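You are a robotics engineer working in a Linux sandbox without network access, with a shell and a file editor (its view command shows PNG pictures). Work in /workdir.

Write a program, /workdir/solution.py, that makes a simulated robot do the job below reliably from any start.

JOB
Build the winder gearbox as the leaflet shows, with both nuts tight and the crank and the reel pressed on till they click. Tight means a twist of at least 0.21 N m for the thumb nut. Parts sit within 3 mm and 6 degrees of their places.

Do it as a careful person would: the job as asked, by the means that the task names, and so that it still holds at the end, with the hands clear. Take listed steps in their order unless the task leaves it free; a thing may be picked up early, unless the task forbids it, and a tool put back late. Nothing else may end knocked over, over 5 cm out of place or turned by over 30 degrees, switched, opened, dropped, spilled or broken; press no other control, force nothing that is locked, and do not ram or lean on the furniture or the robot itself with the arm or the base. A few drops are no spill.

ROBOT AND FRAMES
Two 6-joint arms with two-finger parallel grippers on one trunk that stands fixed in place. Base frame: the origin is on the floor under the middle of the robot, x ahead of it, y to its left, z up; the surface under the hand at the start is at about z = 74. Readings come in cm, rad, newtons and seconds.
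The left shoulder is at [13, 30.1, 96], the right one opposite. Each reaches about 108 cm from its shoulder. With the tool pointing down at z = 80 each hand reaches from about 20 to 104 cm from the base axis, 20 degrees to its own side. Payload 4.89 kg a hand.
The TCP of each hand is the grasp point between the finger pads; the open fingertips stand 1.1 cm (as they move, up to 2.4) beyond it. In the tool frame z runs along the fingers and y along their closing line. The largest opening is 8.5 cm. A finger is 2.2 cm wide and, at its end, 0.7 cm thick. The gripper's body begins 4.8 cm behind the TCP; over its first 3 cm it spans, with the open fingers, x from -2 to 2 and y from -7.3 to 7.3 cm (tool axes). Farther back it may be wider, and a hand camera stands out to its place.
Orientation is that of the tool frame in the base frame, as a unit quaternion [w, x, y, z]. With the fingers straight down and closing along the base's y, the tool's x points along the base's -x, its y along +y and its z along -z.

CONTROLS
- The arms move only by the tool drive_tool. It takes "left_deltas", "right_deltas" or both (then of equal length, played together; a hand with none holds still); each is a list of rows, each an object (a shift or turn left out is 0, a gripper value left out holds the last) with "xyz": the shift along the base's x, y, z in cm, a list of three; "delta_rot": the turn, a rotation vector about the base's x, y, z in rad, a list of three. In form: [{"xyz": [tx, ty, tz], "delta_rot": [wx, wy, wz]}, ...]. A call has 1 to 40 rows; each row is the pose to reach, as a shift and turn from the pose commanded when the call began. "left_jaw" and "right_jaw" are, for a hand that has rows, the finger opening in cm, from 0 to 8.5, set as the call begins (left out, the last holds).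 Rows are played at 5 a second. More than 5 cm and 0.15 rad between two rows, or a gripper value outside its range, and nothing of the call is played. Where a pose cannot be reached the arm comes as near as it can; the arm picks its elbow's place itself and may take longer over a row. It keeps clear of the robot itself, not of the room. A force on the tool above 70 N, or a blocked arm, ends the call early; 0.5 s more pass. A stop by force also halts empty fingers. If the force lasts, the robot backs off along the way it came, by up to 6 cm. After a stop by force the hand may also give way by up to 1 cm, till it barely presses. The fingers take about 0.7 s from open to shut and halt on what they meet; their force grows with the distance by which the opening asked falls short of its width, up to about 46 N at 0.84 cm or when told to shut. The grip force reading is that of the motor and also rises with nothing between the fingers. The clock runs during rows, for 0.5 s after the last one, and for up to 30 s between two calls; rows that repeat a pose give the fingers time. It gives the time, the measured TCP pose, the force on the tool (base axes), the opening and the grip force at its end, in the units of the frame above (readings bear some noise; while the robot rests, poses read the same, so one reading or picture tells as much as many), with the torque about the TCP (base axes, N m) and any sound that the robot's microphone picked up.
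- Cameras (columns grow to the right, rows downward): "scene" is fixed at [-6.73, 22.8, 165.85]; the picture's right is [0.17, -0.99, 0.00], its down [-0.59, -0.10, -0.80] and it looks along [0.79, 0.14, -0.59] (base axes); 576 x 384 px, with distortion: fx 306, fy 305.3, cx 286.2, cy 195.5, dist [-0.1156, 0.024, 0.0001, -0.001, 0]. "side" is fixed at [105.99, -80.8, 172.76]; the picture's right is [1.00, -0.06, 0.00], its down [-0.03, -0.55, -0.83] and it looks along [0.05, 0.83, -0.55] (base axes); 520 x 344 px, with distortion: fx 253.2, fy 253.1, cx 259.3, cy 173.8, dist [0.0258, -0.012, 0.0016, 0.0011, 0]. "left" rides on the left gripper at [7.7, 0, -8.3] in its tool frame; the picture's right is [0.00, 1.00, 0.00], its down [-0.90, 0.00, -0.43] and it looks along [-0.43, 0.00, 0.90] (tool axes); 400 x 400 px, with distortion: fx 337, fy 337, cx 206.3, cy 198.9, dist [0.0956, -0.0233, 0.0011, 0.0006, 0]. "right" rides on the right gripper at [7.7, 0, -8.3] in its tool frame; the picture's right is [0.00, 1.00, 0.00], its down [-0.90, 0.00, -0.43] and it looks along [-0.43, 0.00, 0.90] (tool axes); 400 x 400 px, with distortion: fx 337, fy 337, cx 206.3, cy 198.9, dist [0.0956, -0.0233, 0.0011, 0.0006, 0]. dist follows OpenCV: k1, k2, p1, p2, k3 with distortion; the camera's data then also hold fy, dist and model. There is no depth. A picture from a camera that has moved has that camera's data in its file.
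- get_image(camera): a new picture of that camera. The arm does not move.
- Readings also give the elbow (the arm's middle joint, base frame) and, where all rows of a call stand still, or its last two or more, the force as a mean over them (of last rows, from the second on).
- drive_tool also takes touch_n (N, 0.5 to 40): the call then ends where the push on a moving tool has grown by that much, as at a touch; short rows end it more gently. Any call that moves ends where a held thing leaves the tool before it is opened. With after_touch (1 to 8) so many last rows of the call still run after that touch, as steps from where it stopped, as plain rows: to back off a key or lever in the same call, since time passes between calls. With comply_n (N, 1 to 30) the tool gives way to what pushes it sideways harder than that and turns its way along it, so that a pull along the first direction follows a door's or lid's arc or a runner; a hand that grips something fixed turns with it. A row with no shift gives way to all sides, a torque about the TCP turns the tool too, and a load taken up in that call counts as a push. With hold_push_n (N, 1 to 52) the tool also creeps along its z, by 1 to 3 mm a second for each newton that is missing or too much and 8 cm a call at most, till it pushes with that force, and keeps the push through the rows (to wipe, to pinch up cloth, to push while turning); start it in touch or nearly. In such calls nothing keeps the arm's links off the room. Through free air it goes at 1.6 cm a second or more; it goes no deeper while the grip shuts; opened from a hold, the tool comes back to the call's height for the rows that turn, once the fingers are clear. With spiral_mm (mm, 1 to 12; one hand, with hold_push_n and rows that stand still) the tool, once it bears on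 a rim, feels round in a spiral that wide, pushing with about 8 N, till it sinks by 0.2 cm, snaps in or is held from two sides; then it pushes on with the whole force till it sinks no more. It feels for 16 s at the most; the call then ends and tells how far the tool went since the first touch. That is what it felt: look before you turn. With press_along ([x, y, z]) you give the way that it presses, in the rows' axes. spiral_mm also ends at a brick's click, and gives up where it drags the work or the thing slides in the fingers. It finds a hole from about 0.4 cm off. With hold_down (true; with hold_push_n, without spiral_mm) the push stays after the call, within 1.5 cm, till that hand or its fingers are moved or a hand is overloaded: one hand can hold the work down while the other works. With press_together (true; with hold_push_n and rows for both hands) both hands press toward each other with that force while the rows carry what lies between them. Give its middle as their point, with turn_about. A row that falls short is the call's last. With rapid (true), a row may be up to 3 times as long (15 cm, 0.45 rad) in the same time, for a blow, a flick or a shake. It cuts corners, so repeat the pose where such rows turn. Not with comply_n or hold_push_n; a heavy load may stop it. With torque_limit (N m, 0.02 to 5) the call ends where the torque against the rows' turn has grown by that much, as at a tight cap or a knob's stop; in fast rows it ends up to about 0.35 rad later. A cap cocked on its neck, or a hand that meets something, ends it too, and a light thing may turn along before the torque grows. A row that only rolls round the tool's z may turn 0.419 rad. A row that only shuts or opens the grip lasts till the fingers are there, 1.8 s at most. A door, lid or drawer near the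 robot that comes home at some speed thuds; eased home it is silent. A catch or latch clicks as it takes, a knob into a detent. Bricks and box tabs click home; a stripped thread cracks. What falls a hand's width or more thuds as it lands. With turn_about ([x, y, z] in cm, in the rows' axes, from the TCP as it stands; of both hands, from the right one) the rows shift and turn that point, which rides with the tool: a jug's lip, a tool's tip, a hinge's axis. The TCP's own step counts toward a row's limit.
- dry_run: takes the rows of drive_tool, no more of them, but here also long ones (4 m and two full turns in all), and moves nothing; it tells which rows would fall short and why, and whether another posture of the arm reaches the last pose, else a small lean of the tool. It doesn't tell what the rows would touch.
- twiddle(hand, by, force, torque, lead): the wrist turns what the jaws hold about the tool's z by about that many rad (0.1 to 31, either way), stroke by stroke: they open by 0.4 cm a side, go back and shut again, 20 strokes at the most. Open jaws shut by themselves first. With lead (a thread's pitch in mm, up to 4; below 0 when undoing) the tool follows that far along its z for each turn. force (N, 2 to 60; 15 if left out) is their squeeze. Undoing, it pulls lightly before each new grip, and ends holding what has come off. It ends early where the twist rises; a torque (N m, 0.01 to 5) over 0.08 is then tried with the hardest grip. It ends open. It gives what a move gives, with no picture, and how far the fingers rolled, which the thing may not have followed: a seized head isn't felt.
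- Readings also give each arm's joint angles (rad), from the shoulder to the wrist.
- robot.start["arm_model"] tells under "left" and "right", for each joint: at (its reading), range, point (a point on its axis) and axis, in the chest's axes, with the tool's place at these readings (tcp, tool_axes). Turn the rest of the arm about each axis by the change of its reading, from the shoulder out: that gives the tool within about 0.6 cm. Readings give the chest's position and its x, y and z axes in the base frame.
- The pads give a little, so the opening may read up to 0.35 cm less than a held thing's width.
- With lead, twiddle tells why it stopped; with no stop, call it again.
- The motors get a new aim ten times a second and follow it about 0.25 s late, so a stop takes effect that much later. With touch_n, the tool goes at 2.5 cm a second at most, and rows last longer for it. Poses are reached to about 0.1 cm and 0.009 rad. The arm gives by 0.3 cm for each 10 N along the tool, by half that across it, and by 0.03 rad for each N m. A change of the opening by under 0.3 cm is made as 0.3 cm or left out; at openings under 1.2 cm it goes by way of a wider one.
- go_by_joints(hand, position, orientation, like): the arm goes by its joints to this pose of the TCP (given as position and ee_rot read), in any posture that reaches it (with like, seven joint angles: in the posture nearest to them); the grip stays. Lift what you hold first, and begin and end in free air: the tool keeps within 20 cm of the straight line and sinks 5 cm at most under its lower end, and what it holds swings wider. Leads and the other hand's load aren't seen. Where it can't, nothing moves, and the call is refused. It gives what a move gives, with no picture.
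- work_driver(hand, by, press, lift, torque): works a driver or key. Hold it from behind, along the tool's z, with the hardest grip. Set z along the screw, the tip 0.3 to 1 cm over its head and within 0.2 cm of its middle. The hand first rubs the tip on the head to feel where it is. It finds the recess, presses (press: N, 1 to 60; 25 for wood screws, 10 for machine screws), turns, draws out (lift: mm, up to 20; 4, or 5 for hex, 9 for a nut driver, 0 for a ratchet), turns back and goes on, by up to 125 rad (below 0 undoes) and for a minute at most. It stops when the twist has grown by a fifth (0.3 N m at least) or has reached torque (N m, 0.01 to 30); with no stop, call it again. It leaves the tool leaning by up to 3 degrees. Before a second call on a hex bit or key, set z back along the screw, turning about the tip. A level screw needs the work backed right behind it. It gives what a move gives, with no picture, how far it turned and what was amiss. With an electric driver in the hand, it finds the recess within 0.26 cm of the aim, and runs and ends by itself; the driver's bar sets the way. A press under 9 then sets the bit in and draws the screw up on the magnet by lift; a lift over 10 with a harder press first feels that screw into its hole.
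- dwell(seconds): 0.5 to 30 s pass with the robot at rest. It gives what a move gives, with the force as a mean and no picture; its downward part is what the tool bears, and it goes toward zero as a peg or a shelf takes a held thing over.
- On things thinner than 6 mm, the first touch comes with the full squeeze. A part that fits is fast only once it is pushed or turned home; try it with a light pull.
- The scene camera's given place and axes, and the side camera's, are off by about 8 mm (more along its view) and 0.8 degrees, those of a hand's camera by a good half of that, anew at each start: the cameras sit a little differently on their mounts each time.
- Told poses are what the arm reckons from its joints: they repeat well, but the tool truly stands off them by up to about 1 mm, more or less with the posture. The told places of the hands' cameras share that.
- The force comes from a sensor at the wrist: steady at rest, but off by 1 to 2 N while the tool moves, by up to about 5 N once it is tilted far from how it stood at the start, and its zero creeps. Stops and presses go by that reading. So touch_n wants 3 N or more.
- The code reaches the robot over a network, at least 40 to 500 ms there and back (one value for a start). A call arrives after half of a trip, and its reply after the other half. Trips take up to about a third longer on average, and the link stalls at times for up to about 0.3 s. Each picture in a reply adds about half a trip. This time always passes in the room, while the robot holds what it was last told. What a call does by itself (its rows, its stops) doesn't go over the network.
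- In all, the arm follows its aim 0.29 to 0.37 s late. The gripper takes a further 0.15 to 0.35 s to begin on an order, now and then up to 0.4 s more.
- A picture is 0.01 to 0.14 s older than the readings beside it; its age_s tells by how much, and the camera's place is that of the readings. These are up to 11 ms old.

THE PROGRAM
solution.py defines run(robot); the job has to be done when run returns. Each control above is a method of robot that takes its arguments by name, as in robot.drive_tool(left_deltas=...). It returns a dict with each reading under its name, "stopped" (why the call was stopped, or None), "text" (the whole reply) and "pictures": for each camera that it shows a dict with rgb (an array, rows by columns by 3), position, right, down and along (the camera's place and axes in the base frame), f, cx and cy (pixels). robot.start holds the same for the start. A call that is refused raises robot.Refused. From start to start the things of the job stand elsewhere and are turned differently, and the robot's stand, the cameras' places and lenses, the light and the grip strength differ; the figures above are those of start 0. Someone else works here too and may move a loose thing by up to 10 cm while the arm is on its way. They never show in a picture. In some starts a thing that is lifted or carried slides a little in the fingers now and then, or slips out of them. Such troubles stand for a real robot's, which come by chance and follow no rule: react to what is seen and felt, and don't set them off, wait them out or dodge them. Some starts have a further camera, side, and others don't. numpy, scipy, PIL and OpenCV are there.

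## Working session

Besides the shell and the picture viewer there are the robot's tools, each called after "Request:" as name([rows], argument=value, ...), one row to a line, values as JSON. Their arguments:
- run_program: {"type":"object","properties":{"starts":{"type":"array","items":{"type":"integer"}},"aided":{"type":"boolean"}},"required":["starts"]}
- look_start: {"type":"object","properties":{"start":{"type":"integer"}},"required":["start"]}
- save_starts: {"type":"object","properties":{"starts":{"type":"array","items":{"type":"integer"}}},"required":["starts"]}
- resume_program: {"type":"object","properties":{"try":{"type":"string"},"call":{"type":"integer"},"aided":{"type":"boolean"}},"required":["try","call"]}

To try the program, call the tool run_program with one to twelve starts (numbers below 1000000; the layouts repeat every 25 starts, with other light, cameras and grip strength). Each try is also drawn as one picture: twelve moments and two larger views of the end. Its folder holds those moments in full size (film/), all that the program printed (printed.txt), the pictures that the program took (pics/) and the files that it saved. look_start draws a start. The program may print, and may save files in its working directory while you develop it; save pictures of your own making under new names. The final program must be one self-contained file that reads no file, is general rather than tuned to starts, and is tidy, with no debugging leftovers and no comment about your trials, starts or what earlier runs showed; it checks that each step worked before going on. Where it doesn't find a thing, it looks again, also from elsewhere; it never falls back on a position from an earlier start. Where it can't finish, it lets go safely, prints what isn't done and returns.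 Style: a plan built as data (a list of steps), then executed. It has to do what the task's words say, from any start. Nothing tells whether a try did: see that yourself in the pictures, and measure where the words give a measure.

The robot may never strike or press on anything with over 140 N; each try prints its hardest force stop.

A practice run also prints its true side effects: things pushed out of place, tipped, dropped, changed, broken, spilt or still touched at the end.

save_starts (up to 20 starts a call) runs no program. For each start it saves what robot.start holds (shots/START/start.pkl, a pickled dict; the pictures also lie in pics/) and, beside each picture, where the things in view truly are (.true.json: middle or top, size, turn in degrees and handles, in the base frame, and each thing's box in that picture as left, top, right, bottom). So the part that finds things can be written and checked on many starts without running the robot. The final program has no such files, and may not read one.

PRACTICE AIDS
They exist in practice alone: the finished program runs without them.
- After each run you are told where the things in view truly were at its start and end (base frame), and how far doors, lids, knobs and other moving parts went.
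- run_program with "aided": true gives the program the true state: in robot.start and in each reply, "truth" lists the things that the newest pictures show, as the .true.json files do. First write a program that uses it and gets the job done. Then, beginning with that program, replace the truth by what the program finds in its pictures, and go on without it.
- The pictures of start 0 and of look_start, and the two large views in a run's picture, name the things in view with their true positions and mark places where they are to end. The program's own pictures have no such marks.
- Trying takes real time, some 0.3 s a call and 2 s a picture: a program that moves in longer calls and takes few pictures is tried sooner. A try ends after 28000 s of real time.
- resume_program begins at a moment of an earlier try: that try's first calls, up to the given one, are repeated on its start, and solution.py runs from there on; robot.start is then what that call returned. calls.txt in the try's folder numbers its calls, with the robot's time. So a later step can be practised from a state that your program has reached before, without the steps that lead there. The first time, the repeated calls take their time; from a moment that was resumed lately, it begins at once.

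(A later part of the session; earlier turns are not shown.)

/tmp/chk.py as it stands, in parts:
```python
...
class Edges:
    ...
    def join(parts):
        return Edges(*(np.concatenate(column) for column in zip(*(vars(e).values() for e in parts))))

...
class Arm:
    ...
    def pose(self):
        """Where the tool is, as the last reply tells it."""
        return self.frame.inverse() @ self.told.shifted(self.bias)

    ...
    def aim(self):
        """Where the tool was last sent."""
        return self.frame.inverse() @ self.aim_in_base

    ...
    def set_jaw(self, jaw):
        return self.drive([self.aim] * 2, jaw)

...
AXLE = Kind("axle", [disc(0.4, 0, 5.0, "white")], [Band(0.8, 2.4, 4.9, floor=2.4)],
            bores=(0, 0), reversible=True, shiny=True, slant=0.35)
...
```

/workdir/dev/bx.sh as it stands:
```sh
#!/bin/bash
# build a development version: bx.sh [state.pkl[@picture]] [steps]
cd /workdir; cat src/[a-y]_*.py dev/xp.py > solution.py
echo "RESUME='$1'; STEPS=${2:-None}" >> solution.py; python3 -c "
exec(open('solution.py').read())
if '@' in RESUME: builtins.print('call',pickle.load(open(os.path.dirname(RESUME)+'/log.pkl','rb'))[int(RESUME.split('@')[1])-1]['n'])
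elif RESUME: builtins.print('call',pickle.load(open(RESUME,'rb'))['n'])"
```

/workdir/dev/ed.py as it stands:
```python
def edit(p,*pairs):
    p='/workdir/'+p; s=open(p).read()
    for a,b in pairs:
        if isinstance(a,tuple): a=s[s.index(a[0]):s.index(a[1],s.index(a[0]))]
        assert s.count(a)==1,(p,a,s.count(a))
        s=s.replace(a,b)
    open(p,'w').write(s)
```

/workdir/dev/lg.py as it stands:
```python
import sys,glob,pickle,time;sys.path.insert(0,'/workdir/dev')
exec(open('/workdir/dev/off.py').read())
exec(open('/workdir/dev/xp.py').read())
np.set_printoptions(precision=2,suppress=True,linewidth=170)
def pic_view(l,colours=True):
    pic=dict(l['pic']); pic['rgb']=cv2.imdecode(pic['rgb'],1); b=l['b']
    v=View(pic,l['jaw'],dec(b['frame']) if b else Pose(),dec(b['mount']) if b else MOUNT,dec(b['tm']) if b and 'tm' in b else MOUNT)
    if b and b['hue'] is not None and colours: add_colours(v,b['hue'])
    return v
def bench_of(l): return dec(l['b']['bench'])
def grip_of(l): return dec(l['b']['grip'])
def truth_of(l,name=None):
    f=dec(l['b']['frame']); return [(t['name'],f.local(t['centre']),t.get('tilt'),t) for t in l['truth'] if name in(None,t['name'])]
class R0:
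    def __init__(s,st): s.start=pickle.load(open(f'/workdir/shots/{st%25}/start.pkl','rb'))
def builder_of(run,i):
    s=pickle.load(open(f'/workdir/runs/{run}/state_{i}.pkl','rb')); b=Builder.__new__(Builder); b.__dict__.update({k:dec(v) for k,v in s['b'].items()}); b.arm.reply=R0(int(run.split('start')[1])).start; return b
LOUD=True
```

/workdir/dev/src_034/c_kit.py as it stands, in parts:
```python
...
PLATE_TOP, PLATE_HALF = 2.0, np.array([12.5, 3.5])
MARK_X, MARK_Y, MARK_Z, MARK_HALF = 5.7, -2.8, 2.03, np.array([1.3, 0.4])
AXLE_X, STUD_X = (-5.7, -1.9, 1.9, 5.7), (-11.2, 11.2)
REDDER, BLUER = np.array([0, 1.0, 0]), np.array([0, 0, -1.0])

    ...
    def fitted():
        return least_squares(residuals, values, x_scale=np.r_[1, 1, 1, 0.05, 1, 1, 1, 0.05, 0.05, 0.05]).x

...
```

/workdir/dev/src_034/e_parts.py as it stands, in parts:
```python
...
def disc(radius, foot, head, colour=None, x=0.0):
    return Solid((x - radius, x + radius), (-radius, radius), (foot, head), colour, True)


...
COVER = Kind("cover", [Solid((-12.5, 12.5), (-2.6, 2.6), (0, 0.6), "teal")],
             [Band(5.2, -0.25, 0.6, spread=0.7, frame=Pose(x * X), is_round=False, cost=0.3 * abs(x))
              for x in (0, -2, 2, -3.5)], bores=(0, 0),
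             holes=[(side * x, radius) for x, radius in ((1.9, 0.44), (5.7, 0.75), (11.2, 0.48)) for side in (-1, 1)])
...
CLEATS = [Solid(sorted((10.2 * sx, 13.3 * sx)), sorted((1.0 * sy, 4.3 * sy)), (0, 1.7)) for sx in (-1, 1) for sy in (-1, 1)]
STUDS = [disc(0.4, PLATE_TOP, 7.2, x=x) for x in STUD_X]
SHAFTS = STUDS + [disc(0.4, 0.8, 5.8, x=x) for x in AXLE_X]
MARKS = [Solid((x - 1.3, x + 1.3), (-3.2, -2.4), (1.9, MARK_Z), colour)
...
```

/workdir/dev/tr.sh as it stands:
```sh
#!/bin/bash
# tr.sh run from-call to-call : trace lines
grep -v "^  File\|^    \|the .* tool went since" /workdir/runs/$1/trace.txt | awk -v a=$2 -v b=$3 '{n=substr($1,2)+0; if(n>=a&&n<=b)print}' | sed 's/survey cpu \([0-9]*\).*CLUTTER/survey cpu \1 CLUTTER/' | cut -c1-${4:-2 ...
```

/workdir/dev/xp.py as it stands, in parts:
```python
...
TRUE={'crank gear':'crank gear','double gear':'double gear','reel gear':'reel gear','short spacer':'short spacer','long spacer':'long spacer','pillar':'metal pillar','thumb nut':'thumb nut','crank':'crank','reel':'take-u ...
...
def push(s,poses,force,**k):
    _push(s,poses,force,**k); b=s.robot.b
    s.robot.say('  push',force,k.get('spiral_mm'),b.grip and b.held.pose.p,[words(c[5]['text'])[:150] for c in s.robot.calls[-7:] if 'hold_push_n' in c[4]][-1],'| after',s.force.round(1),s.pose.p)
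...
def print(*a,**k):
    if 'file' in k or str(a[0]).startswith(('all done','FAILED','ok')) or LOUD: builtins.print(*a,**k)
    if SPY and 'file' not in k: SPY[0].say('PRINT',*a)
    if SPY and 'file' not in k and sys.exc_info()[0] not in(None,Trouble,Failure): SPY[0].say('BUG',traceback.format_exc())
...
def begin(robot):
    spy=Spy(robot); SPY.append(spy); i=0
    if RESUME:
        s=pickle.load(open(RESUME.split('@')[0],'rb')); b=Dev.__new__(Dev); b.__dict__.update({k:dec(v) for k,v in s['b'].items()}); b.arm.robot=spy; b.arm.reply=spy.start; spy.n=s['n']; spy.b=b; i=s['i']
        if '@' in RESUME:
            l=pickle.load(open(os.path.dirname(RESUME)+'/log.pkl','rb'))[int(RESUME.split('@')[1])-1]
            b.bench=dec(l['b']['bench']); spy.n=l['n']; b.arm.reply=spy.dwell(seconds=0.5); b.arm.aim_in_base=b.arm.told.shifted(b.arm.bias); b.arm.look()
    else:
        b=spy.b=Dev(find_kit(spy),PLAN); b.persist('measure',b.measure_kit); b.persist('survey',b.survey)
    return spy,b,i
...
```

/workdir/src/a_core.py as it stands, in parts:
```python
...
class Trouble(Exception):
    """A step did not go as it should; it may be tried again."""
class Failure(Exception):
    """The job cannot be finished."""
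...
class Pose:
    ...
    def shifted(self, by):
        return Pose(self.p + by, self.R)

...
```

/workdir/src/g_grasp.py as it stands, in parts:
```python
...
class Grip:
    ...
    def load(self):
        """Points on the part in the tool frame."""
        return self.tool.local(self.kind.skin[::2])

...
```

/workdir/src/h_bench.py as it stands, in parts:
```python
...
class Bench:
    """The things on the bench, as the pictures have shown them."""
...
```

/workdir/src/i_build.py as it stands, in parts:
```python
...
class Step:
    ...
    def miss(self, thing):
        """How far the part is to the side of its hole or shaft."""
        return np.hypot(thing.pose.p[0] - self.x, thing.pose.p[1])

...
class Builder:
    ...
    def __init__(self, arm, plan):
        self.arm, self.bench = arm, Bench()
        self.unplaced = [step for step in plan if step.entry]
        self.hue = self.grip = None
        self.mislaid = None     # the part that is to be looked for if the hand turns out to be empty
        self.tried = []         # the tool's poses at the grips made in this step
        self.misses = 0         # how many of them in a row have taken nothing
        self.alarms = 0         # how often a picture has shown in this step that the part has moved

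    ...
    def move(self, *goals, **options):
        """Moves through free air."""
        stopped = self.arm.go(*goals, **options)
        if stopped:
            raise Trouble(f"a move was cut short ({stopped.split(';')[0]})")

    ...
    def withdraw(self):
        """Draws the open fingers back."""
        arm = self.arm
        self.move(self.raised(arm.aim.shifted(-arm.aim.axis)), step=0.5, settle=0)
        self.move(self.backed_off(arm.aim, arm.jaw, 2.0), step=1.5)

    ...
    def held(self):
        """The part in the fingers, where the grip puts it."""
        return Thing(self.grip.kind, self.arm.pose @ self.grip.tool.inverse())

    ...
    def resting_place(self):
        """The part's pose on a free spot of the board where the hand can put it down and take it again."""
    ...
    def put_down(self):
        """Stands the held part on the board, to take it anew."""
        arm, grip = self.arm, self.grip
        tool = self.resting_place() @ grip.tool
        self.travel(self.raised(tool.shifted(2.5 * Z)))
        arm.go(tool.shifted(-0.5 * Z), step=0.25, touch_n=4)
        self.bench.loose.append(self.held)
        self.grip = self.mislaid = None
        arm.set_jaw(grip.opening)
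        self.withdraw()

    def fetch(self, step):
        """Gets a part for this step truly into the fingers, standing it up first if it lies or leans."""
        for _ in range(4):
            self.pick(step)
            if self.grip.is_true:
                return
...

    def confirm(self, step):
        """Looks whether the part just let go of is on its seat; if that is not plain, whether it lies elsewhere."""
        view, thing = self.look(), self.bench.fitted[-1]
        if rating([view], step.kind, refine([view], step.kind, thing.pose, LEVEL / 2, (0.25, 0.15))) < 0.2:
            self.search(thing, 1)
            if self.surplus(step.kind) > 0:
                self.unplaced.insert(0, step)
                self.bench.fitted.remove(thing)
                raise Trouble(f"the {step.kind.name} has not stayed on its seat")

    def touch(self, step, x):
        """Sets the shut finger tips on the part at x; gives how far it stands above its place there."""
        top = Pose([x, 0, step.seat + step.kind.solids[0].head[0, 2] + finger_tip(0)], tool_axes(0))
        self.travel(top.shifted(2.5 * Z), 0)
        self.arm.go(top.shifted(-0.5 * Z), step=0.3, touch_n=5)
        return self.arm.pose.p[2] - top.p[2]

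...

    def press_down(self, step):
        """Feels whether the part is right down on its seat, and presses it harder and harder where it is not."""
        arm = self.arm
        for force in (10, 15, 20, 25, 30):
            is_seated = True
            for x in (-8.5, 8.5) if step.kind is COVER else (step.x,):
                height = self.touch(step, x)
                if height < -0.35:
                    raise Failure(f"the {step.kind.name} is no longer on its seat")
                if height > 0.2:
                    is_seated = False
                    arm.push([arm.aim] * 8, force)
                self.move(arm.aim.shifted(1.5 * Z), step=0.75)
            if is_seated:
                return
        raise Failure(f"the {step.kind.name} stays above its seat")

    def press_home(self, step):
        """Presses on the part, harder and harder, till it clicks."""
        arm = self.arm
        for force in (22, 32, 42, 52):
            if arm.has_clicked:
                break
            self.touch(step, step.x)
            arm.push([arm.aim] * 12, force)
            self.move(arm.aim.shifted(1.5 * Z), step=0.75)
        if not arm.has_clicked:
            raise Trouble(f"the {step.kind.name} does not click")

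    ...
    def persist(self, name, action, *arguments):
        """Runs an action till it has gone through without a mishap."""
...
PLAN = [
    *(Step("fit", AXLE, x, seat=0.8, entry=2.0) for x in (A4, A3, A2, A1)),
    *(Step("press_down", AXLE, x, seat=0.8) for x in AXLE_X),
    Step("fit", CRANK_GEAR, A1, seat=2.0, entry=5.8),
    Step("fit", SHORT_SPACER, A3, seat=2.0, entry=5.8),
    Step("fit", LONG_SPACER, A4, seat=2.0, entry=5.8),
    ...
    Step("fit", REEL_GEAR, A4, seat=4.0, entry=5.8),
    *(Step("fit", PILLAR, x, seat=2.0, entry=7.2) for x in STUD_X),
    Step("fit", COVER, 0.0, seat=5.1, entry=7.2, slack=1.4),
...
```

```bash
cd /workdir && grep -v "^  File\|^    " runs/037_start199/trace.txt | sed 's/survey cpu \([0-9]*\).*CLUTTER.*/survey cpu \1/' | cut -c1-170 | head -14; grep -v "^  File\|^    " runs/022_start140/trace.txt | cut -c1-170 | head -20; ls runs/022_start140
```

```text
[177 t340 p1] STEP 8 fit the crank gear at x = -5.7 cm
[193 t365 p9]   survey cpu 33
[197 t402 p11]   inspect crank gear [-7.49 -0.52  6.57] T18 s0.72 -> crank gear [-5.95 -0.58  7.87] T15 s0.79 truth-est [-0.02  0.13 -0.04] T15
[203 t414 p12]   picked w1.40 pitch0 rest0 true0 rough0 open1.8 tip[-0.02  0.08  2.87]
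[214 t433 p14]   inspect crank gear [20.1   9.05  2.56] T0 s1.00 -> crank gear [20.16  9.02  2.52] T0 s0.83 truth-est [-0.03  0.14  0.  ] T0
[220 t443 p15]   picked w1.40 pitch0 rest0 true1 rough0 open1.8 tip[-0.01  0.03  2.93]
[223 t448 p16]   held truth-est [-0.09  0.06  0.12] T1
[223 t448 p16]   slide [0.09 0.62]
[225 t455 p16]   down? h-seat 0.01 xy [-0.03  0.  ] F[-0.8 -0.   0.7] w1.40 | stopped in row 25 (right hand): the force on the tool changed by
[229 t460 p17]   left truth-est [-0.06  0.14  0.  ] T0
[229 t460 p17] STEP 9 fit the short spacer at x = +1.9 cm
[234 t466 p19]   inspect short spacer [-11.64   7.52   0.5 ] T0 s0.88 -> short spacer [-11.61   7.49   0.5 ] T0 s0.92 truth-est [-0.06  0.15  0.03] T0
[240 t477 p20]   picked w1.40 pitch0 rest0 true1 rough0 open1.8 tip[0.03 0.02 0.15]
[242 t480 p20]   ! drive_tool stopped in row 6 (right hand): the held thing left the tool
[22 t27 p10] Traceback (most recent call last):
<run_path>.Failure: the base plate is nowhere to be seen

[22 t27 p10] PRINT FAILED at -1 re("the base plate is nowhere to be seen")
<run_path>.Failure: the base plate is nowhere to be seen

calls.pkl
calls.txt
film
film.png
log.pkl
pics
printed.txt
solution.py
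trace.txt
```

```bash
cd /workdir && python3 - <<'E'
exec(open('dev/lg.py').read())
L=pickle.load(open('runs/022_start140/log.pkl','rb'))
print([l['cam'] for l in L])
ims=[cv2.imdecode(L[k]['pic']['rgb'],1)[...,::-1] for k in (0,1,2,4)]
st=[]
for d in sorted(glob.glob('shots/*')):
    s=pickle.load(open(d+'/start.pkl','rb'))
    for c in ('left','right'):
        a=np.asarray(s['pictures'][c]['rgb'])[:250]; st.append((round(float(np.mean(a[...,1]>250)),2),round(float(np.mean(a[...,2]>250)),2),d[6:],c,np.median(a,(0,1)).tolist()))
st.sort(reverse=True); print(len(st)); [print(x) for x in st[:10]]
st.sort(key=lambda x:sum(x[4])); [print(x) for x in st[:4]]
s=pickle.load(open('shots/202/start.pkl','rb')); ims+= [np.asarray(s['pictures'][c]['rgb'])[...,::-1] for c in ('left','right')]
cv2.imwrite('dev/a.png',np.vstack([np.hstack(ims[:3]),np.hstack(ims[3:])]))
E
```

```text
['left', 'right', 'left', 'right', 'left', 'right', 'left', 'right', 'left', 'right']
210
(0.23, 0.03, '140', 'left', [244.0, 231.0, 211.0])
(0.07, 0.06, '5', 'right', [227.0, 202.0, 156.0])
(0.07, 0.04, '204', 'right', [212.0, 179.0, 140.0])
(0.07, 0.03, '238', 'right', [211.0, 183.0, 143.0])
(0.07, 0.01, '222', 'right', [205.0, 176.0, 135.0])
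(0.06, 0.06, '231', 'right', [203.0, 185.0, 153.0])
(0.06, 0.06, '225', 'right', [197.0, 175.0, 140.0])
(0.06, 0.06, '201', 'right', [208.0, 186.0, 146.0])
(0.06, 0.06, '190', 'right', [209.0, 184.0, 146.0])
(0.06, 0.04, '23', 'right', [210.0, 185.0, 146.0])
(0.0, 0.0, '271', 'left', [100.0, 93.0, 81.0])
(0.0, 0.0, '207', 'left', [110.0, 98.0, 84.0])
(0.0, 0.0, '223', 'left', [110.0, 103.0, 92.0])
(0.0, 0.0, '14', 'left', [116.0, 109.0, 102.0])
```

View /workdir/dev/a.png

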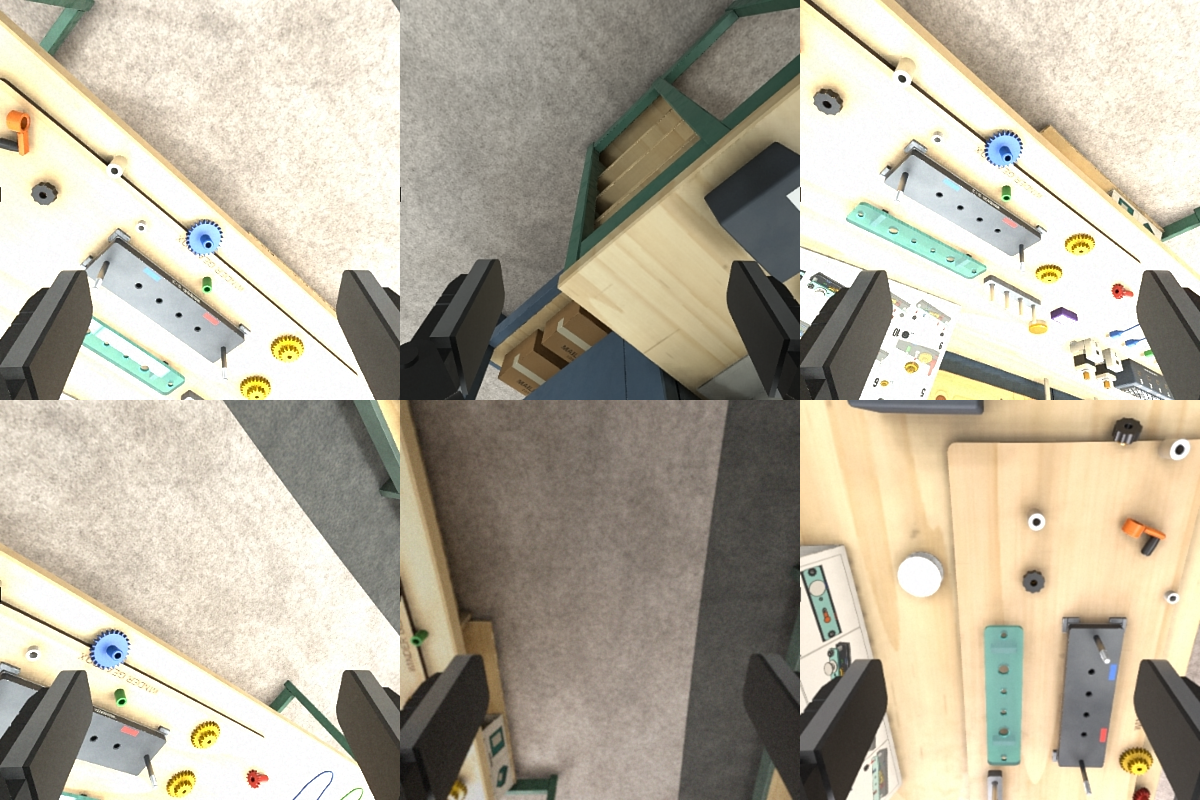

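```bash
cd /workdir && python3 - <<'E'
import glob,cv2,numpy as np,re
st={}
for d in sorted(glob.glob('runs/0[12]*')+glob.glob('runs/034*')):
    P=sorted(p for p in glob.glob(d+'/pics/*.png') if 'left' in p or 'right' in p)
    if len(P)<16: continue
    a=np.vstack([cv2.imread(p)[:250:4,::4].reshape(-1,3) for p in P[10:16]])
    st[int(d.split('start')[1])]=np.percentile(a,65,axis=0)[::-1].tolist()
rows=sorted(st.items(),key=lambda x:-x[1][1]); print(len(rows)); print(rows[:12]); print(rows[-4:]); print(np.percentile([r[1][1] for r in rows],[10,25,50,75,90]))
E
```

```text
86
[(197, [254.0, 232.0, 185.0]), (183, [254.0, 226.0, 180.0]), (321, [240.0, 217.0, 162.0]), (171, [239.0, 212.0, 163.0]), (310, [245.0, 208.0, 154.0]), (111, [236.0, 207.0, 167.0]), (113, [232.0, 204.0, 157.0]), (151, [235.0, 204.0, 164.0]), (100, [218.0, 197.0, 158.0]), (200, [225.0, 197.0, 158.0]), (178, [227.0, 197.0, 155.0]), (9, [223.0, 193.0, 154.0])]
[(312, [162.0, 145.0, 109.0]), (207, [163.0, 138.0, 105.0]), (220, [154.0, 138.0, 116.0]), (106, [128.0, 118.0, 94.0])]
[152.   159.   172.5  182.75 197.  ]
```

```bash
cd /workdir && cat > dev/t_mv.py <<'E'
exec(open('/workdir/dev/lg.py').read())
import sys
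for f in sorted(sum((glob.glob(f'/workdir/runs/{r}*/log.pkl') for r in sys.argv[1:]),[])):
    L=pickle.load(open(f,'rb')); last={}; ev=[]
    for k,l in enumerate(L):
        if not l['b'] or l['b']['hue'] is None: continue
        for n,c,tilt,t in truth_of(l):
            if n not in TRUE.values() and n!='gearbox base': continue
            key=t.get('id',None) or t.get('key') or n
            P=last.setdefault(n,[])
            cnt={'steel axle':4,'double gear':2,'short spacer':2,'metal pillar':2,'thumb nut':2}.get(n,1)
            d=[np.linalg.norm(c-p[0]) for p in P]
            if d and min(d)<1.2: P[int(np.argmin(d))]=(c,k,l['step']); continue
            if len(P)<cnt: P.append((c,k,l['step'])); continue
            here=[c2 for n2,c2,_,_ in truth_of(l,n)]
            cand=[i for i,p in enumerate(P) if min(np.linalg.norm(p[0]-h) for h in here)>1.2] or range(len(P))
            i=min(cand,key=lambda i:d[i]-0.5*(P[i][1]-k>-3)*20)
            steps=range(max(P[i][2],0),l['step']+1)
            if not any(TRUE[PLAN[s].kind.name]==n and PLAN[s].entry for s in steps if s>=0) : ev.append(f"{n} {P[i][0].round(1)}->{c.round(1)} T{tilt} p{P[i][1]+1}-{k+1} s{P[i][2]}-{l['step']}")
            P[i]=(c,k,l['step'])
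    print(f.split('/')[-2],'; '.join(ev))
E
python3 dev/t_mv.py 027 029 034 | cut -c1-330
```

```text
027_start200 
027_start204 
027_start206 
027_start207 
027_start209 
027_start213 
027_start214 
027_start217 
027_start220 
027_start223 
027_start224 
027_start241 
029_start150 
029_start151 
029_start152 
029_start153 short spacer [-1.9 -0.1  4.4]->[ 1.9 -0.   2.4] T0 p108-114 s16-16; short spacer [ 1.9 -0.   2.4]->[-1.9 -0.1  4.4] T0 p114-118 s16-16
029_start155 
029_start158 steel axle [-5.7 -0.2  3.3]->[-8.3 -0.9  3.1] T72 p33-39 s8-9; crank gear [-5.7 -0.1  4.5]->[-11.8  -1.2   4.1] T76 p38-39 s9-9; steel axle [-8.3 -0.9  3.1]->[-7.  -1.3  3.1] T73 p82-83 s15-15; crank gear [-11.8  -1.2   4.1]->[-10.6  -2.1   4. ] T78 p82-83 s15-15; crank gear [-10.6  -2.1   4. ]->[-9.7 -3.8  4. ] T78
029_start160 
029_start162 
029_start164 
029_start168 
029_start171 
029_start174 steel axle [-1.7  0.1  3.3]->[-0.3 -2.8  2.4] T90 p77-81 s11-11
034_start175 steel axle [-5.8  0.1  3.3]->[5.7 0.1 3.3] T0 p63-68 s8-9; steel axle [-2.   0.1  3.3]->[-5.7  0.2  3.3] T0 p109-113 s14-15; steel axle [-5.7  0.2  3.3]->[-2.   0.1  3.3] T0 p114-122 s15-16
034_start177 
034_start178 
034_start180 
034_start183 
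034_start185 
034_start187 steel axle [-5.6 -0.1  3.3]->[ 5.8 -0.1  3.3] T0 p41-43 s8-9; steel axle [ 5.8 -0.1  3.3]->[-5.6 -0.1  3.3] T0 p56-58 s10-11; steel axle [-5.6 -0.1  3.3]->[ 5.8 -0.1  3.3] T0 p58-60 s11-11; steel axle [ 5.8 -0.1  3.3]->[-5.6 -0.1  3.3] T0 p87-91 s15-15; steel axle [-5.6 -0.1  3.3]->[ 5.8 -0.1  3.3] T0 p91-97 s15-15;
034_start193 
034_start194 
034_start196 
034_start197 crank gear [-22.3   7.3   2.5]->[-31.1  10.3   2.5] T0 p15-16 s0-0
034_start199 
```

```bash
cd /workdir && for d in runs/027* runs/029* runs/034*; do grep -H -B1 "no longer where\|inspect.*-> None" $d/trace.txt | grep -v "^--" | awk '/STEP/{f=1;next} f{print; f=0}' | cut -c6-200; done | head -20; echo; grep -H "no longer where" runs/02[78]*/printed.txt runs/0{27,29,34}*/trace.txt | cut -c6-140 | head -20; bash dev/tr.sh 029_start174 230 330 170 | grep -v "down?\|look_round\|slide\|! drive" | head -30
```

```text
029_start171/trace.txt:[393 t706 p91]   inspect pillar [35.96 -2.44 -0.08] T90 s0.81 -> None truth-est [-0.05 -0.06 -0.12] T90
029_start171/trace.txt:[490 t919 p129]   inspect pillar [36.73  8.25 -0.08] T90 s0.72 -> None truth-est [-0.03 -0.08 -0.12] T90
029_start174/trace.txt:[630 t1512 p138]   inspect reel [ 5.87 19.76  0.79] T15 s0.88 -> None truth-est [ 0.1   0.18 -0.05] T14
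034_start177/trace.txt:[576 t1251 p135]   inspect thumb nut [-28.51  13.22   2.18] T23 s0.70 -> None truth-est [ 17.45 -13.26   4.25] T0
034_start177/trace.txt:[760 t1796 p178]   inspect reel [19.1  22.33  0.1 ] T0 s0.95 -> None truth-est [ 0.26 -0.1   0.03] T0
034_start196/trace.txt:[647 t1407 p146]   inspect thumb nut [-1.2  -5.01  0.78] T173 s0.65 -> None truth-est [-0.02 -0.01 -0.15] T180

028_start321/printed.txt:fit the pillar at x = -11.2 cm: the pillar is no longer where it was
027_start223/trace.txt:[259 t470 p62] PRINT fit the reel gear at x = +5.7 cm: the reel gear is no longer where it was
029_start150/trace.txt:[216 t530 p68] PRINT fit the crank gear at x = -5.7 cm: the crank gear is no longer where it was
029_start153/trace.txt:[400 t764 p99] PRINT fit the pillar at x = +11.2 cm: the pillar is no longer where it was
029_start162/trace.txt:[164 t304 p38] PRINT fit the crank gear at x = -5.7 cm: the crank gear is no longer where it was
029_start164/trace.txt:[235 t432 p58] PRINT fit the double gear at x = +1.9 cm: the double gear is no longer where it was
029_start174/trace.txt:[105 t218 p28] PRINT fit the axle at x = -1.9 cm: the axle is no longer where it was
034_start178/trace.txt:[120 t276 p35] PRINT fit the axle at x = +1.9 cm: the axle is no longer where it was
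034_start178/trace.txt:[170 t407 p51] PRINT fit the axle at x = +1.9 cm: the axle is no longer where it was
034_start199/trace.txt:[84 t178 p24] PRINT fit the axle at x = -1.9 cm: the axle is no longer where it was
[232 t444 p52]   left truth-est [0.07 0.15 0.01] T0
[232 t444 p52] STEP 9 fit the short spacer at x = +1.9 cm
[237 t450 p54]   inspect short spacer [-11.6   7.5   0.5] T0 s0.92 -> short spacer [-11.59   7.5    0.5 ] T0 s0.92 truth-est [0.06 0.14 0.04] T0
[243 t462 p55]   picked w1.40 pitch0 rest0 true1 rough0 tip[-0.02  0.05  0.13]
[246 t467 p56]   held truth-est [-0.03  0.1   0.02] T1
[252 t479 p57]   left truth-est [0.07 0.04 0.04] T0
[252 t479 p57] STEP 10 fit the long spacer at x = +5.7 cm
[257 t486 p59]   inspect long spacer [32.86 -5.08  1.  ] T0 s0.85 -> long spacer [32.88 -5.08  1.  ] T0 s0.86 truth-est [0.09 0.12 0.04] T0
[263 t496 p60]   picked w1.40 pitch0 rest0 true1 rough0 tip[0.05 0.   0.29]
[266 t500 p61]   held truth-est [0.03 0.14 0.02] T0
[272 t512 p62]   left truth-est [0.07 0.14 0.04] T0
[272 t512 p62] STEP 11 fit the double gear at x = -1.9 cm
[277 t519 p64]   inspect double gear [-22.63   2.81   1.  ] T0 s0.85 -> double gear [-22.62   2.79   1.  ] T0 s0.81 truth-est [0.09 0.15 0.04] T0
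[283 t529 p65]   picked w3.16 pitch0 rest0 true1 rough0 tip[-0.04  0.    1.26]
[285 t533 p65] INJECT drop at [-1.9  -0.01 10.46]
[288 t537 p65] PRINT fit the double gear at x = -1.9 cm: a move was cut short (injected: the held thing left the tool)
[288 t537 p65]   RECOVER [-1.91 -0.05 11.25] F[-0.  -1.3 -0.5] w0.00 | 
[309 t569 p74]   survey cpu 29 CLUTTER [([40.0, 18.0], [7.9, 4.9, 3.9])]
[313 t604 p76]   inspect double gear [-1.9  0.   3. ] T0 s0.60 -> double gear [-1.68  0.01  3.52] T9 s0.73 truth-est [0.05 0.13 0.12] T7
[319 t615 p77]   picked w5.17 pitch0 rest0 true0 rough0 tip[-0.01 -0.04  0.  ]
[330 t632 p79]   inspect double gear [-20.04   1.01   1.07] T0 s1.00 -> double gear [-20.03   1.01   1.  ] T0 s0.82 truth-est [0.1  0.14 0.04] T0
```

```bash
cd /workdir && python3 - <<'E'
exec(open('dev/ed.py').read())
edit('src/i_build.py',
('''        self.arm, self.bench = arm, Bench()
''','''        self.arm, self.bench, self.plan = arm, Bench(), plan
'''),
('''        arm, grip = self.arm, self.grip
        tool = self.resting_place() @ grip.tool
''','''        arm, grip, start = self.arm, self.grip, self.held
        tool = self.resting_place() @ grip.tool
'''),
('''        self.grip = self.mislaid = None
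        arm.set_jaw(grip.opening)
        self.withdraw()

    def fetch''','''        self.grip = self.mislaid = None
        arm.set_jaw(grip.opening)
        self.withdraw()
        for axle in self.plan:          # a part that is lifted off an axle may pull it out
            if axle.entry and axle.kind is AXLE and axle not in self.unplaced and grip.kind.gaps:
                if axle.miss(start) < 1.2 and start.pose.p[2] < axle.seat + AXLE.height + 2.5:
                    self.press_down(axle)

    def fetch'''),
('''                    raise Failure(f"the {step.kind.name} is no longer on its seat")
                if height > 0.2:
''','''                    return self.refit(step.kind, step.x)
                if height > 0.2:
'''),
('''    def press_home(self''','''    def refit(self, kind, x):
        """Finds a part that has left its seat, and fits it anew."""
        step = next(step for step in self.plan if step.kind is kind and step.x == x)
        self.bench.fitted = [thing for thing in self.bench.fitted if thing.kind is not kind or step.miss(thing) > 0.1]
        self.unplaced.insert(0, step)
        self.persist(step, self.fit, step)
        raise Trouble(f"the {kind.name} had left its seat")

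    def press_home(self'''))
E
```

```text
(no output)
```

```bash
cd /workdir && python3 - <<'E'
exec(open('dev/ed.py').read())
edit('src/i_build.py',
('''        """Stands the held part on the board, to take it anew."""
        arm, grip, start = self.arm, self.grip, self.held
''','''        """Stands the held part on the board, to take it anew; feels for the axle if it was lifted off one."""
        arm, grip, step = self.arm, self.grip, self.unplaced[0]
        was_on_axle = step.entry == AXLE_TOP and step.miss(self.held) < 1.2 and self.held.pose.p[2] < AXLE_TOP + 2.5
'''),
(('        for axle in self.plan:   ','\n    def fetch'),'''        if was_on_axle:
            self.press_down(self.planned(AXLE, step.x))
'''),
(('    def press_down(self, step):','    def press_home(self'),'''    def press_down(self, step):
        """Feels whether the part is on its seat; presses harder and harder if it stands higher, fits it anew if it is gone."""
        arm = self.arm
        for force in (10, 15, 20, 25, 30):
            heights = []
            for x in (-8.5, 8.5) if step.kind is COVER else (step.x,):
                heights.append(self.touch(step, x))
                if heights[-1] > 0.2:
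                    arm.push([arm.aim] * 8, force)
                self.move(arm.aim.shifted(1.5 * Z), step=0.75)
            if min(heights) < -0.35:
                self.unfit(self.planned(step.kind, step.x))
                self.persist(self.unplaced[0], self.fit, self.unplaced[0])
            elif max(heights) <= 0.2:
                return
        raise Failure(f"the {step.kind.name} does not stay down on its seat")

'''),
('''                self.unplaced.insert(0, step)
                self.bench.fitted.remove(thing)
''','''                self.unfit(step)
'''),
('''    def confirm(self, step):''','''    def planned(self, kind, x):
        """The step that fits this part."""
        return next(step for step in self.plan if step.kind is kind and step.x == x)

    def unfit(self, step):
        """Notes that the part of this step has left its place, and is the next to be fitted."""
        self.bench.fitted = [thing for thing in self.bench.fitted if thing.kind is not step.kind or step.miss(thing) > 0.1]
        self.unplaced.insert(0, step)

    def confirm(self, step):'''))
s=open('src/i_build.py').read().replace('entry=5.8','entry=AXLE_TOP').replace('entry=7.2','entry=STUD_TOP'); open('src/i_build.py','w').write(s)
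edit('src/c_kit.py',('AXLE_X, STUD_X = (-5.7, -1.9, 1.9, 5.7), (-11.2, 11.2)\n','AXLE_X, AXLE_TOP, STUD_X, STUD_TOP = (-5.7, -1.9, 1.9, 5.7), 5.8, (-11.2, 11.2), 7.2\n'))
edit('src/e_parts.py',('disc(0.4, PLATE_TOP, 7.2, x=x)','disc(0.4, PLATE_TOP, STUD_TOP, x=x)'),('disc(0.4, 0.8, 5.8, x=x)','disc(0.4, 0.8, AXLE_TOP, x=x)'))
edit('dev/xp.py',("b.arm.robot=spy; b.arm.reply=spy.start;","b.plan=PLAN; b.arm.robot=spy; b.arm.reply=spy.start;"))
E
bash dev/tr.sh 029_start174 325 345 150 | grep -v "down?\|slide\|! drive"; grep -n "STEP" runs/029_start174/trace.txt | head -3
```

```text
[330 t632 p79]   inspect double gear [-20.04   1.01   1.07] T0 s1.00 -> double gear [-20.03   1.01   1.  ] T0 s0.82 truth-est [0.1  0.14 0.04] T0
[336 t642 p80]   picked w3.16 pitch0 rest0 true1 rough0 tip[-0.    0.04  1.17]
[339 t647 p81]   held truth-est [0.05 0.12 0.01] T0
[343 t658 p81]   push 5 None [-1.91 -0.02  2.76]  | after [-0.8 -0.6  2. ] [-1.92  0.04  6.28]
2:[28 t48 p13] STEP 0 fit the axle at x = -5.7 cm
18:[82 t178 p23] STEP 1 fit the axle at x = -1.9 cm
38:[146 t298 p37] STEP 2 fit the axle at x = +1.9 cm
```

```bash
cd /workdir; bash dev/bx.sh /workdir/runs/029_start174/state_11.pkl@79 "[5,11]"
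```

```text
call 330
```

Request:
resume_program(try="029_start174", call=330, aided=true)

```text
start 174: the program ran to its end; ended at 800 s after 84 calls; force stops 0; side effects: none; picture: runs/038_start174/film.png
truly, at the start (base frame, cm): steel axle middle [93.2, -44.0, 77.5], turned -180.0 degrees; steel axle middle [89.2, -44.0, 77.5], turned -180.0 degrees; crank gear middle [84.5, -23.8, 77.5], turned 4.0 degrees; short spacer middle [83.6, -38.0, 75.5], turned -142.0 degrees; long spacer middle [39.1, -25.4, 76.0], turned 162.0 degrees; double gear middle [91.7, -21.1, 76.0], turned 90.0 degrees; double gear middle [94.6, -33.3, 76.0], turned -90.0 degrees; reel gear middle [101.9, -22.4, 76.5], turned -82.0 degrees; metal pillar middle [35.5, -33.4, 74.9], turned -90.0 degrees; metal pillar middle [39.4, -21.0, 76.5], turned -179.0 degrees; acrylic cover middle [72.0, -42.5, 76.5], turned -180.0 degrees; thumb nut middle [50.1, -19.6, 75.2], turned -73.0 degrees; thumb nut middle [56.6, -32.1, 75.7], turned 98.0 degrees; crank middle [44.2, -24.0, 75.9], turned -76.0 degrees; take-up reel middle [66.1, -50.2, 75.7], turned 107.0 degrees; address label middle [29.5, -44.8, 81.5], turned -180.0 degrees
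truly, at the end (base frame, cm): steel axle middle [66.3, -30.5, 78.3], turned 148.0 degrees; steel axle middle [70.1, -30.5, 78.3], turned -165.0 degrees; steel axle middle [73.9, -30.5, 78.3], turned -75.0 degrees; crank gear middle [77.7, -30.5, 79.5], turned 7.0 degrees; short spacer middle [70.1, -30.5, 77.5], turned -46.0 degrees; long spacer middle [66.3, -30.5, 78.0], turned 119.0 degrees; double gear middle [73.9, -30.5, 78.0], turned 88.0 degrees; double gear middle [92.0, -31.5, 76.0], turned -87.0 degrees; reel gear middle [101.9, -22.4, 76.5], turned -82.0 degrees; metal pillar middle [35.5, -33.4, 74.9], turned -90.0 degrees; metal pillar middle [39.4, -21.0, 76.5], turned -179.0 degrees; acrylic cover middle [72.0, -42.6, 76.5], turned 180.0 degrees; thumb nut middle [50.1, -19.6, 75.2], turned -74.0 degrees; thumb nut middle [56.6, -32.1, 75.7], turned 98.0 degrees; crank middle [44.2, -24.0, 75.9], turned -76.0 degrees; take-up reel middle [66.1, -50.2, 75.7], turned 107.0 degrees
all done 800
```

```bash
cd /workdir && mkdir -p dev/src_039 && cp src/*.py dev/src_039/ && bash dev/bx.sh && echo "DROPS=14" >> solution.py && tail -2 solution.py
```

```text
RESUME=''; STEPS=None
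DROPS=14
```

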